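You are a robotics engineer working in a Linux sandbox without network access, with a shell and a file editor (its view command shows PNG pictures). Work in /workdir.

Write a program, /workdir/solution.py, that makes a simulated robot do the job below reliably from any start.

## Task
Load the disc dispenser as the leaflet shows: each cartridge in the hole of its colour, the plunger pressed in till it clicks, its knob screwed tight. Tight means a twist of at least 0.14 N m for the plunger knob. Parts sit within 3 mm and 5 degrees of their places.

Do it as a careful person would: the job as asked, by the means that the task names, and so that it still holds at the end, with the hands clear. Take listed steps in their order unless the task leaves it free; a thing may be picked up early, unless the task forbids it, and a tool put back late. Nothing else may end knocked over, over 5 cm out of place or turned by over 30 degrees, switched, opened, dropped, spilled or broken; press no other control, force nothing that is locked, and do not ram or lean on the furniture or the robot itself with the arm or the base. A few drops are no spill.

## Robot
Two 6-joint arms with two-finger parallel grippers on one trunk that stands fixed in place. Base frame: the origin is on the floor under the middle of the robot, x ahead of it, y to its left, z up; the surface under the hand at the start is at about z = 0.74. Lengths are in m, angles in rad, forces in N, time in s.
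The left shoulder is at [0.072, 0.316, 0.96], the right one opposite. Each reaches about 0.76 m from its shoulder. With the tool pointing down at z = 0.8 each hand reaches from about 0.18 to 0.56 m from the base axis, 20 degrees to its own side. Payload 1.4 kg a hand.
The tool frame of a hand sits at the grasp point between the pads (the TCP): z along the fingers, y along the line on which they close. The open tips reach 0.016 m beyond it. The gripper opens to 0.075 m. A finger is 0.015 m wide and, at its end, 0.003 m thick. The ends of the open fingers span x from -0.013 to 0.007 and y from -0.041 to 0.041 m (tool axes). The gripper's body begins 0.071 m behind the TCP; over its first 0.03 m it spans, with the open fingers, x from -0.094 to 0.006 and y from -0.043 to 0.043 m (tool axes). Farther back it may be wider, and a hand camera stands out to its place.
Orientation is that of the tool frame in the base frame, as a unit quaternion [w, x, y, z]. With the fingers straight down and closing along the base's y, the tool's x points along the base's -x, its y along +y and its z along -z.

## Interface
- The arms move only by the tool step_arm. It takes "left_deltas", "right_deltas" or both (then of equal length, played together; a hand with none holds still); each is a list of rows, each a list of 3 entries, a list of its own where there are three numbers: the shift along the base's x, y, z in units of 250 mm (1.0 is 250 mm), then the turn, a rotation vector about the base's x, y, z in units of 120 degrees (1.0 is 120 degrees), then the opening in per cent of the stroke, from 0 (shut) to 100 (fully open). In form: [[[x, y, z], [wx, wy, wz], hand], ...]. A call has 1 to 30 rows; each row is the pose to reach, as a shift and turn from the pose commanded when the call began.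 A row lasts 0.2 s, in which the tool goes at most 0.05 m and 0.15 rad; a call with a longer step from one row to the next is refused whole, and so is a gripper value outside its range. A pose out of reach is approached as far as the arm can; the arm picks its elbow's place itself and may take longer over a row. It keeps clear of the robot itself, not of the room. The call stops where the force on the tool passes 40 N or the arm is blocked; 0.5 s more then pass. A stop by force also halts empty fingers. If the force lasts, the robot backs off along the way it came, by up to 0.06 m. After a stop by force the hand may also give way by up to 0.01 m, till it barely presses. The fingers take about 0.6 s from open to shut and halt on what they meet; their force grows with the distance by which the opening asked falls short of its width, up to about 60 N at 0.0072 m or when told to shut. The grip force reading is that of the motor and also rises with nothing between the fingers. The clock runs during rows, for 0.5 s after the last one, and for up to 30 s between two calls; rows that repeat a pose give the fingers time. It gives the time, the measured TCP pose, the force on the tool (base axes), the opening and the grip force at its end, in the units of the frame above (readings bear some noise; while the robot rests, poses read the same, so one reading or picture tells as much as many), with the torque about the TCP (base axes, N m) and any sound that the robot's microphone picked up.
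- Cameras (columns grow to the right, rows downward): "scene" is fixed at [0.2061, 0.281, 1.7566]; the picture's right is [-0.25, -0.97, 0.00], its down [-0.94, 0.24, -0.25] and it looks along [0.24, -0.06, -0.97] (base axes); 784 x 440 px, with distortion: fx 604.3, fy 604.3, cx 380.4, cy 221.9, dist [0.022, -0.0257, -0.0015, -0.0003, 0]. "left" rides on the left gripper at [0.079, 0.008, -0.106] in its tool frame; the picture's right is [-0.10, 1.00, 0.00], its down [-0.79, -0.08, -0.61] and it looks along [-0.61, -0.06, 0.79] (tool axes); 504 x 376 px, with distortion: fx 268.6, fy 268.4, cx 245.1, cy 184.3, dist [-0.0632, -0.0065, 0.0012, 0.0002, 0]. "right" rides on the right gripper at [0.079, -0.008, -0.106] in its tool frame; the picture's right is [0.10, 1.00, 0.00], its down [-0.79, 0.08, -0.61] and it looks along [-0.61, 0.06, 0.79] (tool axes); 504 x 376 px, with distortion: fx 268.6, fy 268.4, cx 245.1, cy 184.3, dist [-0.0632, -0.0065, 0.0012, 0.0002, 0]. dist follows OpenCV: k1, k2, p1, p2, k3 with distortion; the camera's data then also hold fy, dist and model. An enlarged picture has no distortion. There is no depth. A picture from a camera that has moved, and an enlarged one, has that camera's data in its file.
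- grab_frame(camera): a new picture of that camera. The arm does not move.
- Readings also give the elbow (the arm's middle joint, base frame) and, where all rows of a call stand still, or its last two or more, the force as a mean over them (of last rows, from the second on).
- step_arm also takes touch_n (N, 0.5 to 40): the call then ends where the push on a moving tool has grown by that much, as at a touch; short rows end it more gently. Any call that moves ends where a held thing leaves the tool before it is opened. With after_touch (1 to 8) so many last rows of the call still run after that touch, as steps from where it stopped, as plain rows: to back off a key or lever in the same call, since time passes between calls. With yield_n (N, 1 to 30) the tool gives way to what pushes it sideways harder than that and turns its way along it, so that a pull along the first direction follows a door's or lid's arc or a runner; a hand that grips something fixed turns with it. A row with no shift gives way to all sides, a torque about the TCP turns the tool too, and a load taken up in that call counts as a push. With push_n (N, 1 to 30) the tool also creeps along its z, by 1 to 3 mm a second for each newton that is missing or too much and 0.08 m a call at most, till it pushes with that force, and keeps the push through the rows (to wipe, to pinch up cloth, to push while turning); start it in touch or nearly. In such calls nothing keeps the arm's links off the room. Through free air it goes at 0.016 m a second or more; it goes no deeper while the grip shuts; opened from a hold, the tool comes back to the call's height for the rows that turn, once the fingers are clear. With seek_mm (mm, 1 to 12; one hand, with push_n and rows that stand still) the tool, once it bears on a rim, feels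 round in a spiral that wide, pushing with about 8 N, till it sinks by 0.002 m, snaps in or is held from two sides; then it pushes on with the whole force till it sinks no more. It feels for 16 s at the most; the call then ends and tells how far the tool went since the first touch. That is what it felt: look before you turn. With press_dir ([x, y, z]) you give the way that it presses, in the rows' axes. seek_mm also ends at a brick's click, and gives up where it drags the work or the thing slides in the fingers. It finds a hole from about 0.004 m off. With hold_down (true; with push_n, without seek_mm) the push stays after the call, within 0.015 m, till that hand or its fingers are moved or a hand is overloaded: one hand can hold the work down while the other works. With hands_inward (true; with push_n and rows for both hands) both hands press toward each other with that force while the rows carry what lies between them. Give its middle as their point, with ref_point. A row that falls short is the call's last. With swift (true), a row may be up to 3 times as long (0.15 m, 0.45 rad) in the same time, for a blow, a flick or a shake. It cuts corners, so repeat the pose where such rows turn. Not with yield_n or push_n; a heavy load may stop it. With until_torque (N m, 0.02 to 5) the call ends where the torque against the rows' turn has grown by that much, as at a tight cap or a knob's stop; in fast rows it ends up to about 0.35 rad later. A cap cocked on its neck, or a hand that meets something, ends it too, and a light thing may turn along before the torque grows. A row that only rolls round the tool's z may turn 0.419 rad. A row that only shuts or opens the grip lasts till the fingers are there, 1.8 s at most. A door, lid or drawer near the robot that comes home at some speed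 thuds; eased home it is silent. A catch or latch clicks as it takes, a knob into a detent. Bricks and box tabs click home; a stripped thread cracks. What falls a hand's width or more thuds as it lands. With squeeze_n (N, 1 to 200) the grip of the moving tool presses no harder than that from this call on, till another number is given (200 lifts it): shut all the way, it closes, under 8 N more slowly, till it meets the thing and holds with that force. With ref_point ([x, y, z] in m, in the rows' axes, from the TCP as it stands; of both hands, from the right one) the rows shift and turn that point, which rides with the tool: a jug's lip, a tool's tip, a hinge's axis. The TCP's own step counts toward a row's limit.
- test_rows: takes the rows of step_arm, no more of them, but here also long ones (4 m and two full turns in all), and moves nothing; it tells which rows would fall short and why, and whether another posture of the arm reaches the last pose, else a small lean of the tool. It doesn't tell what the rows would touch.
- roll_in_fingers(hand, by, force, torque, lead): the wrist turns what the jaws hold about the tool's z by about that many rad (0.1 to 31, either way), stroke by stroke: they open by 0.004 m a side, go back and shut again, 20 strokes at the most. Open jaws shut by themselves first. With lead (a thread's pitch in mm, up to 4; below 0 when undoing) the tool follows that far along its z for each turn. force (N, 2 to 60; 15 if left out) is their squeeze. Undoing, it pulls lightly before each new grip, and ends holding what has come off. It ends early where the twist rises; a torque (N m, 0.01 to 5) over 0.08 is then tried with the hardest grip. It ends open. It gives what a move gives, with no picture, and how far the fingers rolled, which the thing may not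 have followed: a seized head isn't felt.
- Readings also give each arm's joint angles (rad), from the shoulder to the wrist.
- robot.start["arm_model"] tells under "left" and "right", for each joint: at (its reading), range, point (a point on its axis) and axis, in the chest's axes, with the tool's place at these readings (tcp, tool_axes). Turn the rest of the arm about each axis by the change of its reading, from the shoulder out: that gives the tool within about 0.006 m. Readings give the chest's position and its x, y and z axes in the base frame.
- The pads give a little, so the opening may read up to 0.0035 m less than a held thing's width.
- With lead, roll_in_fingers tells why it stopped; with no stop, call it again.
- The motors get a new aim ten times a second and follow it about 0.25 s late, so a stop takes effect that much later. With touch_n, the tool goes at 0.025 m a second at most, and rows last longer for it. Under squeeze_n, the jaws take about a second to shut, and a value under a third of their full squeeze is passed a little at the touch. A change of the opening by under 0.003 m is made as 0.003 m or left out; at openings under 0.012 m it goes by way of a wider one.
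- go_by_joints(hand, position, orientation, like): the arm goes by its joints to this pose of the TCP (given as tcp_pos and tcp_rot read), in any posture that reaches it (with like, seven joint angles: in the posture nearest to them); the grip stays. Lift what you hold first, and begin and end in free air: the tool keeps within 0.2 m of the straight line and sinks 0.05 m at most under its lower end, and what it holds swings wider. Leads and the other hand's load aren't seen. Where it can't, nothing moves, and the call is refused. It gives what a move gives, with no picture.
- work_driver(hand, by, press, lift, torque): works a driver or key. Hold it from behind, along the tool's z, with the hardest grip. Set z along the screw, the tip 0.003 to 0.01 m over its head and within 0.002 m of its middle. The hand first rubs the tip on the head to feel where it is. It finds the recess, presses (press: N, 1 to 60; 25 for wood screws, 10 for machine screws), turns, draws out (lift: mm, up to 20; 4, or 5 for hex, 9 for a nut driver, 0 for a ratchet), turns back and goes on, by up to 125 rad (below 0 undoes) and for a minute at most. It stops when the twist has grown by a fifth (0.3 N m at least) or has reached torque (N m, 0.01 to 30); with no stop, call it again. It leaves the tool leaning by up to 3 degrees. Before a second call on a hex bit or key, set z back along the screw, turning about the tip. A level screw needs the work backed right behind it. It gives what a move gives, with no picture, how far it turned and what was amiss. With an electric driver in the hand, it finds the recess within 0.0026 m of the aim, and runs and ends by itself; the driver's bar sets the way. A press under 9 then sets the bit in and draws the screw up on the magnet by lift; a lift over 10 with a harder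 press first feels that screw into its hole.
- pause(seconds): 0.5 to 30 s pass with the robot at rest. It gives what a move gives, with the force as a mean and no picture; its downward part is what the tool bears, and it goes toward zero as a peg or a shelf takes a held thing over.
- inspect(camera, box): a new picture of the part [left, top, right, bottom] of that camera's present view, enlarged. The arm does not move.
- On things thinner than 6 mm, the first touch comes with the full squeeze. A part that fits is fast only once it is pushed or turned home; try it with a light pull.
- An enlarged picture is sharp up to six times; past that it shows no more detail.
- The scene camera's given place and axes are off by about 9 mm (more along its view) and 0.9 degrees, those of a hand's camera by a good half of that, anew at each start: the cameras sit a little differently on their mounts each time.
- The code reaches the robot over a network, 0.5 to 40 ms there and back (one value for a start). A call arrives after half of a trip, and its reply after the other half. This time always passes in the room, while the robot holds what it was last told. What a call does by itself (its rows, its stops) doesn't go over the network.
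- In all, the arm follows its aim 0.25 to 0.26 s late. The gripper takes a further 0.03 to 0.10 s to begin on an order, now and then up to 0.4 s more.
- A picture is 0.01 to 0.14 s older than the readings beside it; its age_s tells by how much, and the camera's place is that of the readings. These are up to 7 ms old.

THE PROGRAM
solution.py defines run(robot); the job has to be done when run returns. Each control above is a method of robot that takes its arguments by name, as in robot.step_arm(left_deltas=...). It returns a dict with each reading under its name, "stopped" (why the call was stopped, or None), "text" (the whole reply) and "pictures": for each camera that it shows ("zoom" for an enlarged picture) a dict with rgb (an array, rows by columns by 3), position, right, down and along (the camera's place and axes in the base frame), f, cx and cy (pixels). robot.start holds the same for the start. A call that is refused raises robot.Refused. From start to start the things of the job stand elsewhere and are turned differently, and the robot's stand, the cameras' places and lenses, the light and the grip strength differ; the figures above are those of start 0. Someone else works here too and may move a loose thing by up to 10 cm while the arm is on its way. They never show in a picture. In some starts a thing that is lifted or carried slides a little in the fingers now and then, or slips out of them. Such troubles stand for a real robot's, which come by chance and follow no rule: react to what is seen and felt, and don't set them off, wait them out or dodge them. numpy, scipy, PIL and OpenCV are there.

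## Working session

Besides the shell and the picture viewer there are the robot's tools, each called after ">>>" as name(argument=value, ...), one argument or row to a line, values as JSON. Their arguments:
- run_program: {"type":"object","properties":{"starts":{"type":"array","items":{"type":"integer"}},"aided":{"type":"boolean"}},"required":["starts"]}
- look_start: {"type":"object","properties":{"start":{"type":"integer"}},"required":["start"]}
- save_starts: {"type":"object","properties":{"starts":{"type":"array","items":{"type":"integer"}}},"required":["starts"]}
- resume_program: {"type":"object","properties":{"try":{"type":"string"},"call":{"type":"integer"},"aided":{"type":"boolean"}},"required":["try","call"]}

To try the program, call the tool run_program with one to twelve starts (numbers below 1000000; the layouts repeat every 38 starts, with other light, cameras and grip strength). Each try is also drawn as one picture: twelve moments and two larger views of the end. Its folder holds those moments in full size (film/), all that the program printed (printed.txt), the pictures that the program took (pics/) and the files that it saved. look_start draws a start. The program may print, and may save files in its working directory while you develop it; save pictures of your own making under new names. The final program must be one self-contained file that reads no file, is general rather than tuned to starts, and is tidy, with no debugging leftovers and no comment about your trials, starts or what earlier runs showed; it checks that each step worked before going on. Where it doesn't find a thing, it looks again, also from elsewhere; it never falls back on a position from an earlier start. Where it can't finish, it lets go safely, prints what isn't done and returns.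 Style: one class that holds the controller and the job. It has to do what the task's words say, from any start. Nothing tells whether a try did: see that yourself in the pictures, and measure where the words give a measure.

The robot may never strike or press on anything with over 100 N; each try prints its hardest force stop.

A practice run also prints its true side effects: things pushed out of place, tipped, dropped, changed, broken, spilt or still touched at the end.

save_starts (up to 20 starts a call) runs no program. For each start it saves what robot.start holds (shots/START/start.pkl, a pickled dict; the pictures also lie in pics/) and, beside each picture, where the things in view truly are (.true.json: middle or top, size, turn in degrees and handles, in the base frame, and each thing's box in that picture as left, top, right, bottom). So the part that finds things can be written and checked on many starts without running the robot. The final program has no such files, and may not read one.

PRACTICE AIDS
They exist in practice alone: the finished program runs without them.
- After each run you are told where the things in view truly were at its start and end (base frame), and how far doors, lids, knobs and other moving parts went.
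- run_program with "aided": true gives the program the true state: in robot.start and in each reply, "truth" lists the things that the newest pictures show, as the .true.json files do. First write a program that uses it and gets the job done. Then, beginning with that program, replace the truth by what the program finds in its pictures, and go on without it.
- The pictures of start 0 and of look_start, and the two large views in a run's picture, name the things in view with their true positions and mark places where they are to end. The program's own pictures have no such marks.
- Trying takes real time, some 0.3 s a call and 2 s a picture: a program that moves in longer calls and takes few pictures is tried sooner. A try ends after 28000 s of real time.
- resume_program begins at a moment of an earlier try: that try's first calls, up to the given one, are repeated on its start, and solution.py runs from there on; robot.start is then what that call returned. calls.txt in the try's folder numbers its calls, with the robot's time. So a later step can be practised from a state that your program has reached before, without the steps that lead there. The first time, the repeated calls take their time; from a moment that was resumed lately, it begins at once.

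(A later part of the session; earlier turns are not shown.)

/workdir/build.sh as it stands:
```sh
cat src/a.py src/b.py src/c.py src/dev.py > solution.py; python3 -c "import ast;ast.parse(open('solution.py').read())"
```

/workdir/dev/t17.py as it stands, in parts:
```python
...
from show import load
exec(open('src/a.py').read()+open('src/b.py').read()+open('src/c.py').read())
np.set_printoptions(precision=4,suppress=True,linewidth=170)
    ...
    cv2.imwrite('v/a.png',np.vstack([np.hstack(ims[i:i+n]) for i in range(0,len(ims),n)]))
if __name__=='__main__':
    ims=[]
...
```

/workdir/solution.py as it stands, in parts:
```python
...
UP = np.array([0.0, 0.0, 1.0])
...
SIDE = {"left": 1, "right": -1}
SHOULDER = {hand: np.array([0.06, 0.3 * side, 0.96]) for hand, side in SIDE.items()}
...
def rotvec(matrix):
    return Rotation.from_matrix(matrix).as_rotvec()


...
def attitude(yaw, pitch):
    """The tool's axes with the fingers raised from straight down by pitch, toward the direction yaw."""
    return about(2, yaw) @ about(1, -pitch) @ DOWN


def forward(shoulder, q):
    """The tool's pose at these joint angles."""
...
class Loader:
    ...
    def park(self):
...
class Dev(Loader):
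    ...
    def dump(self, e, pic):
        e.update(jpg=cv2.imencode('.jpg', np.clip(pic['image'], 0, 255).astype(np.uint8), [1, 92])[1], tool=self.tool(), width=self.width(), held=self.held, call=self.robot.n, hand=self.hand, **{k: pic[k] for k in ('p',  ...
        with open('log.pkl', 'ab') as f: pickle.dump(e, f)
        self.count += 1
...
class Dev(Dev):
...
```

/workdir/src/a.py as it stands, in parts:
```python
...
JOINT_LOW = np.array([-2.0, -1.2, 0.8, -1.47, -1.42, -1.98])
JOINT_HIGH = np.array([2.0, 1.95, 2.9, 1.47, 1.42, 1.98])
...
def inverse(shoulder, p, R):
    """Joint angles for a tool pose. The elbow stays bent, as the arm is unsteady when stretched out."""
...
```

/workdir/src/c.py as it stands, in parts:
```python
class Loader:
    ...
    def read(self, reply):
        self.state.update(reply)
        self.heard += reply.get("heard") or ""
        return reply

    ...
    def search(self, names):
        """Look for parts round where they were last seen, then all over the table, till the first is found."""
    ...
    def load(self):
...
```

```bash
cd /workdir && for s in 34 35 36; do echo == $s; grep -v "trim\|sunk\|dived" runs/025_start$s/say.txt | cut -c1-190 | tail -42 | head -36; done; echo == 28; grep -A8 "set down" runs/025_start28/say.txt | cut -c1-150
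```

```text
== 34
 146     wide #152
 146 green plan (0.0, 'left', 25)
 146     REPLY 139 {'head pan, tilt': [0.326, 1.201]}
 150     REPLY 141 {'head pan, tilt': [0.326, 1.201]}
 153   MISHAP something is in the hand's way call 141
 153     REPLY 142 {'head pan, tilt': [0.326, 1.201]}
 154     REPLY 144 {'head pan, tilt': [0.326, 1.201]}
 156     REPLY 145 {'head pan, tilt': [0.326, 1.201]}
 158     wide #182
 158 green plan (0.0, 'left', 25)
 158     REPLY 153 {'head pan, tilt': [0.326, 1.201]}
 162     REPLY 155 {'head pan, tilt': [0.326, 1.201]}
 164   MISHAP something is in the hand's way call 155
 164     REPLY 156 {'head pan, tilt': [0.326, 1.201]}
 165     REPLY 158 {'head pan, tilt': [0.326, 1.201]}
 168     REPLY 159 {'head pan, tilt': [0.326, 1.201]}
 170     wide #201
 170 green plan (0.0, 'left', 25)
 170     REPLY 169 {'head pan, tilt': [0.326, 1.201]}
 174     REPLY 170 {'head pan, tilt': [0.326, 1.201]}
 176     REPLY 172 {'head pan, tilt': [0.326, 1.201]}
 178   MISHAP something is in the hand's way call 172
 178     REPLY 173 {'head pan, tilt': [0.326, 1.201]}
 179     REPLY 175 {'head pan, tilt': [0.326, 1.201]}
 182     REPLY 176 {'head pan, tilt': [0.326, 1.201]}
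 184     wide #230
 184 green plan (0.0, 'left', 25)
 184     REPLY 187 {'head pan, tilt': [0.326, 1.201]}
 188     REPLY 188 {'head pan, tilt': [0.326, 1.201]}
 190     REPLY 190 {'head pan, tilt': [0.326, 1.201]}
 192   MISHAP something is in the hand's way call 190
 192 FAILED RuntimeError("the green part could not be put in place: something is in the hand's way") Traceback (most recent call last):
  File "solution.py", line 1294, in load
    self.persist(name)
    ~~~~~~~~~~~~^^^^^^
  File "solution.py", line 1280, in persist
== 35
 492   over top [-12.7   0.1 -15.2] lean [0.  0.1] #392
 519     REPLY 495 {'heard': 'snap'}
 521   pressed 18 snap
 526   placed -0.0
 526 knob plan (1.1, 'right', 15)
 544   gripped 0 [ 0.6  1.6 -0.6] 0.0389
 549   lifted top [-5.7  0.2 -7. ] lean [-0.7 -0.2] #429
 549   set down at [ 0.32  -0.25   0.771]
 554     down [ 0.3168 -0.2502  0.7987] top [-5.8  0.2 -7. ] lean [0.7 0.2] #430
 556     down [ 0.3194 -0.2508  0.7808] top [-5.7  0.2 -7. ] lean [0.2 0.2] #432
 559     down [ 0.3183 -0.2507  0.7711] top [-5.8  0.2 -7. ] lean [0.7 0.3] #434
 566   AGAIN knob
 568     wide #436
 568 knob plan (0.5, 'right', 20)
 574   MISHAP something is in the hand's way call 532
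 584     wide #442
 584 knob plan (0.5, 'right', 20)
 589   MISHAP something is in the hand's way call 544
 598     wide #448
 598 knob plan (0.5, 'right', 20)
 604   MISHAP something is in the hand's way call 556
 614     wide #454
 614 knob plan (0.5, 'right', 20)
 619   MISHAP something is in the hand's way call 568
 629     wide #460
 629 knob plan (0.5, 'right', 20)
 635   MISHAP something is in the hand's way call 580
 641     wide #464
 641 knob plan (0.5, 'right', 20)
 647   MISHAP something is in the hand's way call 589
 653     wide #468
 653 knob plan (0.5, 'right', 20)
 661   MISHAP something is in the hand's way call 599
 661 FAILED RuntimeError("the knob part could not be put in place: something is in the hand's way") Traceback (most recent call last):
  File "solution.py", line 1294, in load
    self.persist(name)
== 36
 387     wide #748
 396     wide #779
 401     wide #808
 409     wide #836
 412     wide #837
 418     wide #838
 425     wide #862
 430     wide #891
 434     wide #921
 444     wide #950
 449     wide #979
 454     wide #1005
 465     wide #1034
 470     wide #1057
 480     wide #1084
 485     wide #1107
 495     wide #1134
 501     wide #1135
 506     wide #1162
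 511     wide #1192
 523     wide #1220
 528     wide #1249
 532     wide #1279
 544     wide #1309
 550     wide #1338
 561     wide #1369
 564     wide #1370
 570 FAILED LookupError('the purple part was not found') Traceback (most recent call last):
  File "solution.py", line 1294, in load
    self.persist(name)
    ~~~~~~~~~~~~^^^^^^
  File "solution.py", line 1273, in persist
    self.recover(name)
    ~~~~~~~~~~~~^^^^^^
  File "solution.py", line 1262, in recover
    self.search([other for other in ORDER[ORDER.index(name):] if other == name or other in RINGS])
== 28
 111   set down at [ 0.32  -0.     0.824]
 118     down [0.3186 0.0008 0.8518] top [-6.7 -0.1 -0.5] lean [ 0.3 -0.3] #133
 120     down [ 0.3198 -0.0002  0.8336] top [-6.5 -0.1 -0.7] lean [ 0.1 -0.1] #134
 122     down [ 0.3215 -0.0028  0.8232] top [-6.6 -0.2 -0.5] lean [-0.4  0.5] #136
 128   AGAIN green
 132     wide #138
 132 green plan (0.3, 'left', 35)
 146   gripped 1 [-0.2 -0.9 -1.4] 0.0127
 151   lifted top [-6.2  0.1 -1.2] lean [0.1 0.7] #160
--
 284   set down at [ 0.42  -0.     0.824]
 290     down [0.4191 0.0008 0.852 ] top [-7.8 -0.1 -1.4] lean [ 0.1 -0.1] #250
 292     down [0.4186 0.     0.8348] top [-7.9 -0.1 -1.3] lean [ 0.1 -0.1] #251
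 294     down [ 0.421  -0.0014  0.822 ] top [-8.  -0.1 -1.1] lean [-0.4  0.2] #253
 300   AGAIN purple
 304     wide #255
 304 purple plan (0.5, 'right', 25)
 321   gripped 0 [ 0.2 -1.1  0.1] 0.0127
 326   lifted top [-4.7  0.1 -3.7] lean [-0.7 -0.5] #269
--
 470   set down at [0.32  0.1   0.856]
 478     down [0.3182 0.1002 0.885 ] top [-10.6  -0.2 -15.8] lean [0.4 0.2] #356
 480     down [0.3185 0.0996 0.8657] top [-10.6  -0.2 -15.7] lean [0.2 0.1] #357
 482     down [0.32   0.1027 0.8596] top [-10.7  -0.2 -15.6] lean [-0.2 -0.4] #358
 488   AGAIN plunger
 500     wide #360
 500 plunger plan (0.5, 'right', 25)
 508 plunger plan (0.0, 'right', 25)
 518   gripped 0 [ 0.5 -0.4 -0.5] 0.0205
--
 587   set down at [0.42  0.1   0.771]
 595     down [0.4191 0.0995 0.7994] top [-7.   0.3 -6.7] lean [0.4 0.5] #420
 597     down [0.4185 0.0997 0.7788] top [-7.   0.3 -6.7] lean [0.3 0.2] #422
 599     down [0.4217 0.1039 0.7759] top [-6.9  0.3 -6.6] lean [-0.7 -0.9] #424
 606   AGAIN knob
 618     wide #426
 618 knob plan (1.9, 'right', 20)
 638   gripped 0 [-0.1 -0.3 -1.1] 0.0391
 644   lifted top [-5.2  0.  -6.7] lean [-0.2 -0.9] #436
```

View /workdir/runs/025_start34/film.png

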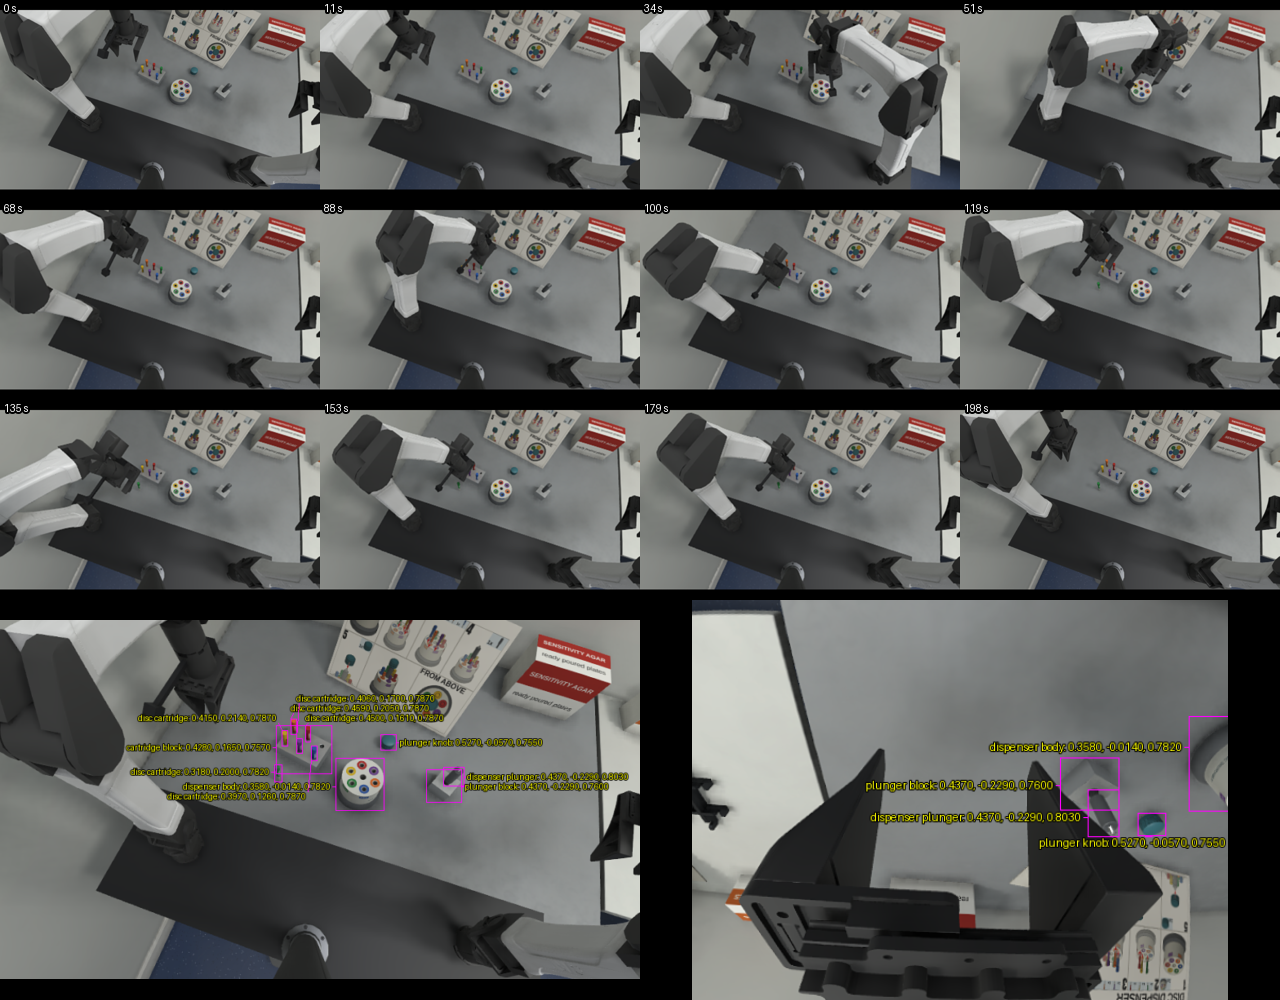

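```bash
cd /workdir && awk '/^## (139|141|142) /,/^chest position/' runs/025_start34/texts.txt | grep -v "^right_"; grep -v "^left_\|^right_\|^chest\|^clock\|^##\|joints allow" runs/025_start3[45]/texts.txt | sed 's/[0-9.-]\+/N/g' | sort | uniq -c; awk '/^## (530|531|532) /,/^chest position/' runs/025_start35/texts.txt | grep -v "^left_"; grep -v "REPLY" runs/025_start34/say.txt | cut -c1-150 | head -24; grep -A8 "set down" runs/025_start36/say.txt | cut -c1-150
```

```text
## 139 step_arm {'left_deltas': 7}
clock: 149.9
left_tcp_pos: [0.3105, 0.2054, 0.9261]
left_tcp_rot: [0.162, 0.168, 0.972, -0.026]
left_wrist_force: [-2.0, -0.1, 0.1]
left_moment: [0.0, 0.0, 0.02]
left_width: 0.0277
left_finger_force: 0.0
left_joint angles: [0.367, -0.131, 0.0, 2.159, 0.785, 1.583, 0.021]
left_elbow: [0.0459, 0.3051, 1.2221]
left joints allow a turn about the tool's z of: [2.094, -2.094]
chest position: [-0.0002, -0.0001, 0.9599]
## 141 step_arm {'left_deltas': 10}
clock: 152.7
left_tcp_pos: [0.3427, 0.1964, 0.8328]
left_tcp_rot: [0.159, 0.168, 0.973, -0.021]
left_wrist_force: [-1.2, -0.7, 1.2]
left_moment: [0.0, 0.07, 0.0]
left_width: 0.0277
left_finger_force: 0.0
left_joint angles: [0.358, 0.157, 0.0, 2.271, 0.393, 1.587, 0.014]
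left_elbow: [0.1169, 0.278, 1.2208]
left joints allow a turn about the tool's z of: [2.094, -2.094]
chest position: [-0.0002, -0.0001, 0.9599]
## 142 step_arm {'left_deltas': 3}
clock: 153.8
left_tcp_pos: [0.3427, 0.1964, 0.8328]
left_tcp_rot: [0.159, 0.168, 0.973, -0.021]
left_wrist_force: [-0.9, 0.3, 1.3]
left_mean force: [-0.12, 0.07, 1.45]
left_moment: [0.0, 0.08, -0.01]
left_width: 0.0277
left_finger_force: 0.1
left_joint angles: [0.358, 0.157, 0.0, 2.271, 0.393, 1.587, 0.014]
left_elbow: [0.1169, 0.278, 1.2208]
left joints allow a turn about the tool's z of: [2.094, -2.094]
chest position: [-0.0002, -0.0001, 0.9599]
     74 runs/N_startN/textsNtxt:head pan, tilt: [N, N]
      1 runs/N_startN/textsNtxt:heard: snap
      8 runs/N_startN/textsNtxt:left hand out of reach, approached as far as the arm can: row N (row N: the arm would meet the robot's body; short by N m and N rad)
      7 runs/N_startN/textsNtxt:right hand out of reach, approached as far as the arm can: row N (row N: the arm would meet the robot's body; short by N m and N rad)
## 530 step_arm {'right_deltas': 8}
clock: 570.9
right_tcp_pos: [0.3188, -0.2542, 0.9336]
right_tcp_rot: [0.134, -0.087, 0.987, 0.003]
right_wrist_force: [-2.1, 0.2, -1.4]
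right_moment: [-0.06, 0.04, -0.05]
right_width: 0.0597
right_finger_force: 0.1
right_joint angles: [0.187, -0.101, 0.0, 2.094, 0.88, 1.592, 0.009]
right_elbow: [0.0531, -0.301, 1.2229]
right joints allow a turn about the tool's z of: [2.094, -2.094]
chest position: [-0.0001, 0.0002, 0.9602]
## 532 step_arm {'right_deltas': 13}
clock: 574.0
right_tcp_pos: [0.3516, -0.2461, 0.7874]
right_tcp_rot: [0.138, -0.089, 0.986, 0.004]
right_wrist_force: [1.5, 0.0, 1.2]
right_moment: [-0.05, 0.04, 0.03]
right_width: 0.0597
right_finger_force: 0.1
right_joint angles: [0.194, 0.302, 0.0, 2.314, 0.251, 1.592, 0.01]
right_elbow: [0.156, -0.2808, 1.2119]
right joints allow a turn about the tool's z of: [2.094, -2.094]
chest position: [-0.0001, 0.0002, 0.9602]
   8   aim off by left [-1. -1. -1. -1.  1.  1.] [[-25. -49.  43. -38. -37. -38.]]
  15   aim off by right [ 1.  2. -2.  3. -1.  1.] [[-24. -47.  47. -39. -40. -43.]]
  38 cal right 5 [-0.  -0.2  0.2 -0.2 -2.  -0.8] [ 0.   5.1 -0.5] res 1.5 0.63 body [ 0.3636 -0.012   0.8263]
  62 cal left 5 [ 0.  -0.1  0.1 -3.4 -0.7 -0.3] [-13.7   1.8   0.6] res 1.8 0.67 body [ 0.3585 -0.0161  0.8244]
  68     wide #22
  74     wide #55
  74 green plan (0.0, 'left', 25)
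  85   gripped 0 [ 1.3 -1.2  0.2] 0.0129
  90   lifted top [-7.   0.  -2.9] lean [-0.2  0.4] #70
  90   set down at [0.32  0.2   0.824]
  96     down [0.3175 0.2009 0.8512] top [-7.   0.  -2.9] lean [ 0.4 -0.3] #71
  98     down [0.3191 0.2003 0.833 ] top [-7.1  0.  -2.8] lean [0.3 0. ] #73
 100     down [0.32   0.1997 0.8224] top [-7.   0.  -2.9] lean [ 0. -0.] #75
 106   AGAIN green
 109     wide #77
 109 green plan (0.0, 'left', 25)
 116   MISHAP something is in the hand's way call 95
 122     wide #98
 122 green plan (0.0, 'left', 25)
 128   MISHAP something is in the hand's way call 110
 134     wide #125
 134 green plan (0.0, 'left', 25)
 140   MISHAP something is in the hand's way call 125
 146     wide #152
  92   set down at [0.32  0.05  0.824]
  98     down [0.3194 0.0522 0.8514] top [-4.9  0.  -4.4] lean [ 0.2 -0.3] #79
 100     down [0.319  0.0515 0.8336] top [-5.   0.  -4.3] lean [ 0.3 -0.2] #81
 102     down [0.3209 0.0492 0.8242] top [-5.1  0.  -4.1] lean [-0.3  0.5] #83
 109   AGAIN green
 112     wide #85
 112 green plan (0.1, 'left', 30)
 126   gripped 0 [ 0.3 -1.2 -0.8] 0.0128
 131   lifted top [-6.5 -0.2 -1.8] lean [-0.1  0.4] #135
--
 257   set down at [ 0.32  -0.15   0.824]
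 264     down [ 0.3199 -0.1483  0.854 ] top [-8.6 -0.3 -1.5] lean [-0.2 -0.1] #224
 266     down [ 0.3206 -0.1504  0.8358] top [-8.7 -0.3 -1.4] lean [-0.   0.1] #226
 268     down [ 0.3219 -0.1519  0.8263] top [-8.6 -0.3 -1.5] lean [-0.7  1.1] #228
 274   AGAIN purple
 286     wide #230
 286 purple plan (0.3, 'right', 35)
 296   MISHAP something is in the hand's way call 266
 305     wide #269
```

```bash
cd /workdir && grep -h "^## \|left_tcp_pos\|left_tcp_rot\|left_joint angles\|out of reach" runs/025_start34/texts.txt | awk '/^## 7[0-9] /,/^## 99 /' | paste -s | sed 's/## /\n/g' | cut -c1-330; cat runs/0[12]*/texts.txt | grep "out of reach\|fell short\|short by" | sed 's/[0-9.-]\+/N/g' | sort | uniq -c;  grep -c "robot's body" runs/02*/texts.txt | grep -v ":0"
```

```text
71 step_arm {'left_deltas': 9}	left_tcp_pos: [0.4391, 0.1238, 0.9547]	left_tcp_rot: [0.184, 0.208, 0.96, -0.034]	left_joint angles: [0.44, 0.386, 0.0, 1.468, 0.916, 1.587, 0.01]	
73 step_arm {'left_deltas': 10}	left_tcp_pos: [0.315, 0.2057, 0.9565]	left_tcp_rot: [0.183, 0.174, 0.967, -0.027]	left_joint angles: [0.361, -0.173, 0.0, 2.079, 0.864, 1.585, 0.003]	
75 step_arm {'left_deltas': 11}	left_tcp_pos: [0.3147, 0.2072, 0.8427]	left_tcp_rot: [0.177, 0.175, 0.968, -0.023]	left_joint angles: [0.36, -0.003, 0.0, 2.407, 0.382, 1.588, -0.002]	
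77 step_arm {'left_deltas': 7}	left_tcp_pos: [0.3158, 0.2066, 0.824]	left_tcp_rot: [0.178, 0.175, 0.968, -0.025]	left_joint angles: [0.358, 0.049, 0.0, 2.445, 0.286, 1.585, 0.0]	
79 step_arm {'left_deltas': 9}	left_tcp_pos: [0.3171, 0.2064, 0.8133]	left_tcp_rot: [0.18, 0.174, 0.968, -0.025]	left_joint angles: [0.36, 0.084, 0.0, 2.464, 0.229, 1.587, 0.0]	
80 step_arm {'left_deltas': 5}	left_tcp_pos: [0.3171, 0.2061, 0.8133]	left_tcp_rot: [0.181, 0.174, 0.968, -0.025]	left_joint angles: [0.36, 0.084, 0.0, 2.464, 0.227, 1.587, 0.0]	
81 step_arm {'left_deltas': 3}	left_tcp_pos: [0.3171, 0.2059, 0.8134]	left_tcp_rot: [0.181, 0.175, 0.967, -0.025]	left_joint angles: [0.36, 0.084, 0.0, 2.464, 0.229, 1.587, 0.0]	
82 step_arm {'left_deltas': 14}	left_tcp_pos: [0.3183, 0.2055, 0.9385]	left_tcp_rot: [0.184, 0.176, 0.967, -0.026]	left_joint angles: [0.36, -0.152, 0.0, 2.133, 0.787, 1.585, -0.003]	
83 step_arm {'left_deltas': 3}	left_tcp_pos: [0.3184, 0.2055, 0.9385]	left_tcp_rot: [0.184, 0.176, 0.967, -0.026]	left_joint angles: [0.36, -0.152, 0.0, 2.133, 0.787, 1.585, -0.003]	
85 step_arm {'left_deltas': 10}	left_tcp_pos: [0.2335, 0.2322, 0.9445]	left_tcp_rot: [0.197, 0.173, 0.964, -0.031]	left_joint angles: [0.386, -0.555, 0.0, 2.372, 0.925, 1.592, 0.024]	left hand out of reach, approached as far as the arm can: row 6 (row 6: the arm would meet the robot's body; short by 0.017 m and 0.0 rad)	
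93 step_arm {'left_deltas': 7}	left_tcp_pos: [0.3065, 0.2112, 0.9324]	left_tcp_rot: [0.178, 0.169, 0.969, -0.023]	left_joint angles: [0.356, -0.188, 0.0, 2.185, 0.785, 1.59, 0.009]	
95 step_arm {'left_deltas': 10}	left_tcp_pos: [0.3397, 0.1985, 0.8409]	left_tcp_rot: [0.175, 0.171, 0.969, -0.025]	left_joint angles: [0.354, 0.098, 0.0, 2.307, 0.379, 1.583, 0.003]	
96 step_arm {'left_deltas': 3}	left_tcp_pos: [0.3397, 0.1985, 0.8409]	left_tcp_rot: [0.175, 0.171, 0.969, -0.025]	left_joint angles: [0.354, 0.098, 0.0, 2.307, 0.379, 1.583, 0.003]	
98 step_arm {'left_deltas': 9}	left_tcp_pos: [0.3637, 0.1892, 0.9342]	left_tcp_rot: [0.17, 0.172, 0.97, -0.024]	left_joint angles: [0.358, 0.059, 0.0, 1.946, 0.791, 1.587, 0.003]	
99 step_arm {'left_deltas': 11}
      9 left hand out of reach, approached as far as the arm can: row N (row N: the arm would meet the robot's body; short by N m and N rad)
      1 right hand out of reach, approached as far as the arm can: row N (row N: joint N at its end (N is at the shoulder); short by N m and N rad)
      1 right hand out of reach, approached as far as the arm can: row N (row N: the arm can't take that pose from this posture; short by N m and N rad)
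      9 right hand out of reach, approached as far as the arm can: row N (row N: the arm would meet the robot's body; short by N m and N rad)
runs/025_start34/texts.txt:7
runs/025_start35/texts.txt:8
runs/025_start36/texts.txt:2
```

```bash
cd /workdir && cat > src/test_map.py <<'E'
def run(robot):
    x = Dev(robot)
    for x.hand in SIDE: x.park()
    out = []
    rng = np.random.default_rng(0)
    for n in range(500):
        hand = 'left' if n % 2 else 'right'
        p0, R0 = forward(SHOULDER[hand], x.aim[hand])
        b = -SIDE[hand] * rng.uniform(-0.3, 1.2); z = rng.uniform(0.765, 1.02); pitch = rng.uniform(0, 1.25); swing = rng.uniform(-1.4, 1.4) * rng.choice([0.3, 1])
        R = attitude(b + swing, pitch)
        d = np.array([np.cos(b), np.sin(b), 0])
        ps = [SHOULDER[hand] * [1, 1, 0] + z * UP + r * d for r in np.arange(0.42, 0.12, -0.011)]
        poses = [(np.r_[ps[0][:2], 0.99], R)] + [(p, R) for p in ps]
        rows = [[((p - p0) / 0.25).tolist(), (rotvec(Rr @ R0.T) / np.radians(120)).tolist(), 50] for p, Rr in poses]
        try: r = robot.test_rows(**{hand + '_deltas': rows}); t = r['text']
        except robot.Refused as e: t = 'REFUSED ' + str(e)
        out.append((hand, poses, t))
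    pickle.dump(out, open('map.pkl', 'wb'))
    for o in out[:6]: print(o[2])
E
sh build.sh; cat src/test_map.py >> solution.py
```

```text
(no output)
```

>>> run_program(
  starts=[0],
  aided=true,
)

```text
start 0: the program ran to its end; ended at 26 s after 508 calls; force stops 0; side effects: none; picture: runs/026_start0/film.png
truly, at the start (base frame, m): dispenser body middle [0.419, 0.122, 0.782], turned 61.0 degrees; disc cartridge middle [0.522, 0.318, 0.787], turned -100.0 degrees; disc cartridge middle [0.486, 0.371, 0.787], turned -100.0 degrees; disc cartridge middle [0.514, 0.274, 0.787], turned -100.0 degrees; disc cartridge middle [0.47, 0.282, 0.787], turned -100.0 degrees; disc cartridge middle [0.53, 0.363, 0.787], turned -100.0 degrees; disc cartridge middle [0.478, 0.327, 0.787], turned -100.0 degrees; dispenser plunger middle [0.506, -0.041, 0.803], turned -74.0 degrees; plunger knob middle [0.602, -0.109, 0.755], turned -24.0 degrees; plunger block middle [0.506, -0.041, 0.76], turned -74.0 degrees; cartridge block middle [0.5, 0.322, 0.757], turned -100.0 degrees
truly, at the end (base frame, m): dispenser body middle [0.419, 0.122, 0.782], turned 61.0 degrees; disc cartridge middle [0.522, 0.318, 0.787], turned -100.0 degrees; disc cartridge middle [0.514, 0.274, 0.787], turned -100.0 degrees; disc cartridge middle [0.47, 0.282, 0.787], turned -100.0 degrees; disc cartridge middle [0.53, 0.363, 0.787], turned -100.0 degrees; disc cartridge middle [0.478, 0.327, 0.787], turned -100.0 degrees; dispenser plunger middle [0.506, -0.041, 0.803], turned -74.0 degrees; plunger knob middle [0.602, -0.109, 0.755], turned -24.0 degrees; cartridge block middle [0.5, 0.322, 0.757], turned -100.0 degrees; rotor bucket middle [0.315, -0.79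, 0.773], turned -90.0 degrees; rotor bucket middle [0.395, -0.79, 0.773], turned -90.0 degrees
right hand would fall short: row 1, 26, 27, 28, 29 (row 1: joint 4 at its end (1 is at the shoulder); short by 0.024 m and 0.017 rad; no clear posture reaches the last pose from here)
left hand would fall short: row 20, 21, 22, 23, 24, 25, 26, 27, 28, 29 (row 20: the arm would meet the robot's body; short by 0.005 m and 0.0 rad; no clear posture reaches the last pose from here)
right hand would fall short: row 1, 2 (row 1: joint 4 at its end (1 is at the shoulder); short by 0.033 m and 0.122 rad; another posture of the arm reaches the last pose)
left hand would fall short: row 12, 13, 14, 15, 16, 17, 18, 19, 20, 21, 22, 23, 24, 25, 26, 27, 28, 29 (row 12: the arm would meet the robot's body; short by 0.007 m and 0.0 rad; no clear posture reaches the last pose from here)
right hand would fall short: row 1, 26, 27, 28, 29 (row 1: joint 4 at its end (1 is at the shoulder); short by 0.035 m and 0.017 rad; no clear posture reaches the last pose from here; it does with the tool turned by [-0.157, 0.209, 0.0] rad about the base axes)
left hand would fall short: row 29 (row 29: the arm would meet the robot's body; short by 0.009 m and 0.0 rad; no clear posture reaches the last pose from here; it does with the tool turned by [0.0, 0.244, 0.087] rad about the base axes)
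```

```bash
cd /workdir && cat > dev/t20.py <<'E'
import pickle,re
exec(open('src/a.py').read())
np.set_printoptions(precision=3,suppress=True,linewidth=170)
D=pickle.load(open('runs/026_start0/map.pkl','rb'))
from collections import Counter
rows=[];free=[];why=Counter()
for hand,poses,t in D:
    m=re.search(r'fall short: row ([\d, ]+) \(row \d+: (.*?);',t)
    bad=set(map(int,m[1].split(','))) if m else set()
    why[m[2] if m else t[:30]]+=1
    qs=[inverse(SHOULDER[hand],p,R) for p,R in poses]
    within=[np.minimum(q-JOINT_LOW,JOINT_HIGH-q).min()>0 for q in qs]
    for i,(p,R) in enumerate(poses):
        if i and within[i] and i+1 not in bad: free.append((hand,p,R,qs[i]))
    for i in range(2,len(poses)):
        if i+1 in bad and i not in bad:
            if within[i]: rows.append((hand,*poses[i],qs[i]))
            break
if __name__=='__main__':
    print(why,len(rows),len(free))
    import cv2
    im=np.full((900,1800,3),255,np.uint8)
    def feats(hand,p,R,q):
        c=p+R@[0.079,0,-0.106]; return c,np.hypot(*(c-SHOULDER[hand])[:2])
    for L,col,r in((free,(200,200,200),1),(rows,(0,0,255),3)):
        for e in L:
            c,rad=feats(*e)
            cv2.circle(im,(int(c[0]*2000),int(900-(c[2]-0.72)*2000)),r,col,-1)
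            cv2.circle(im,(900+int(rad*2000),int(900-(c[2]-0.72)*2000)),r,col,-1)
    for k in range(0,1800,100): cv2.line(im,(k,0),(k,900),(255,220,200),1); cv2.putText(im,'%.2f'%(k%900/2000),(k,15),0,.5,(0,0,0),1)
    for k in range(0,900,100): cv2.line(im,(0,k),(1800,k),(255,220,200),1); cv2.putText(im,'%.2f'%(0.72+(900-k)/2000),(0,k),0,.5,(0,0,0),1)
    cv2.imwrite('v/a.png',im)
E
python3 dev/t20.py
```

```text
Counter({"the arm would meet the robot's body": 332, 'every row is in reach': 67, 'joint 4 at its end (1 is at the shoulder)': 63, 'joint 6 at its end (1 is at the shoulder)': 17, 'joint 3 at its end (1 is at the shoulder)': 16, 'joint 4, 6 at its end (1 is at the shoulder)': 4, 'joint 3, 4 at its end (1 is at the shoulder)': 1}) 294 9818
```

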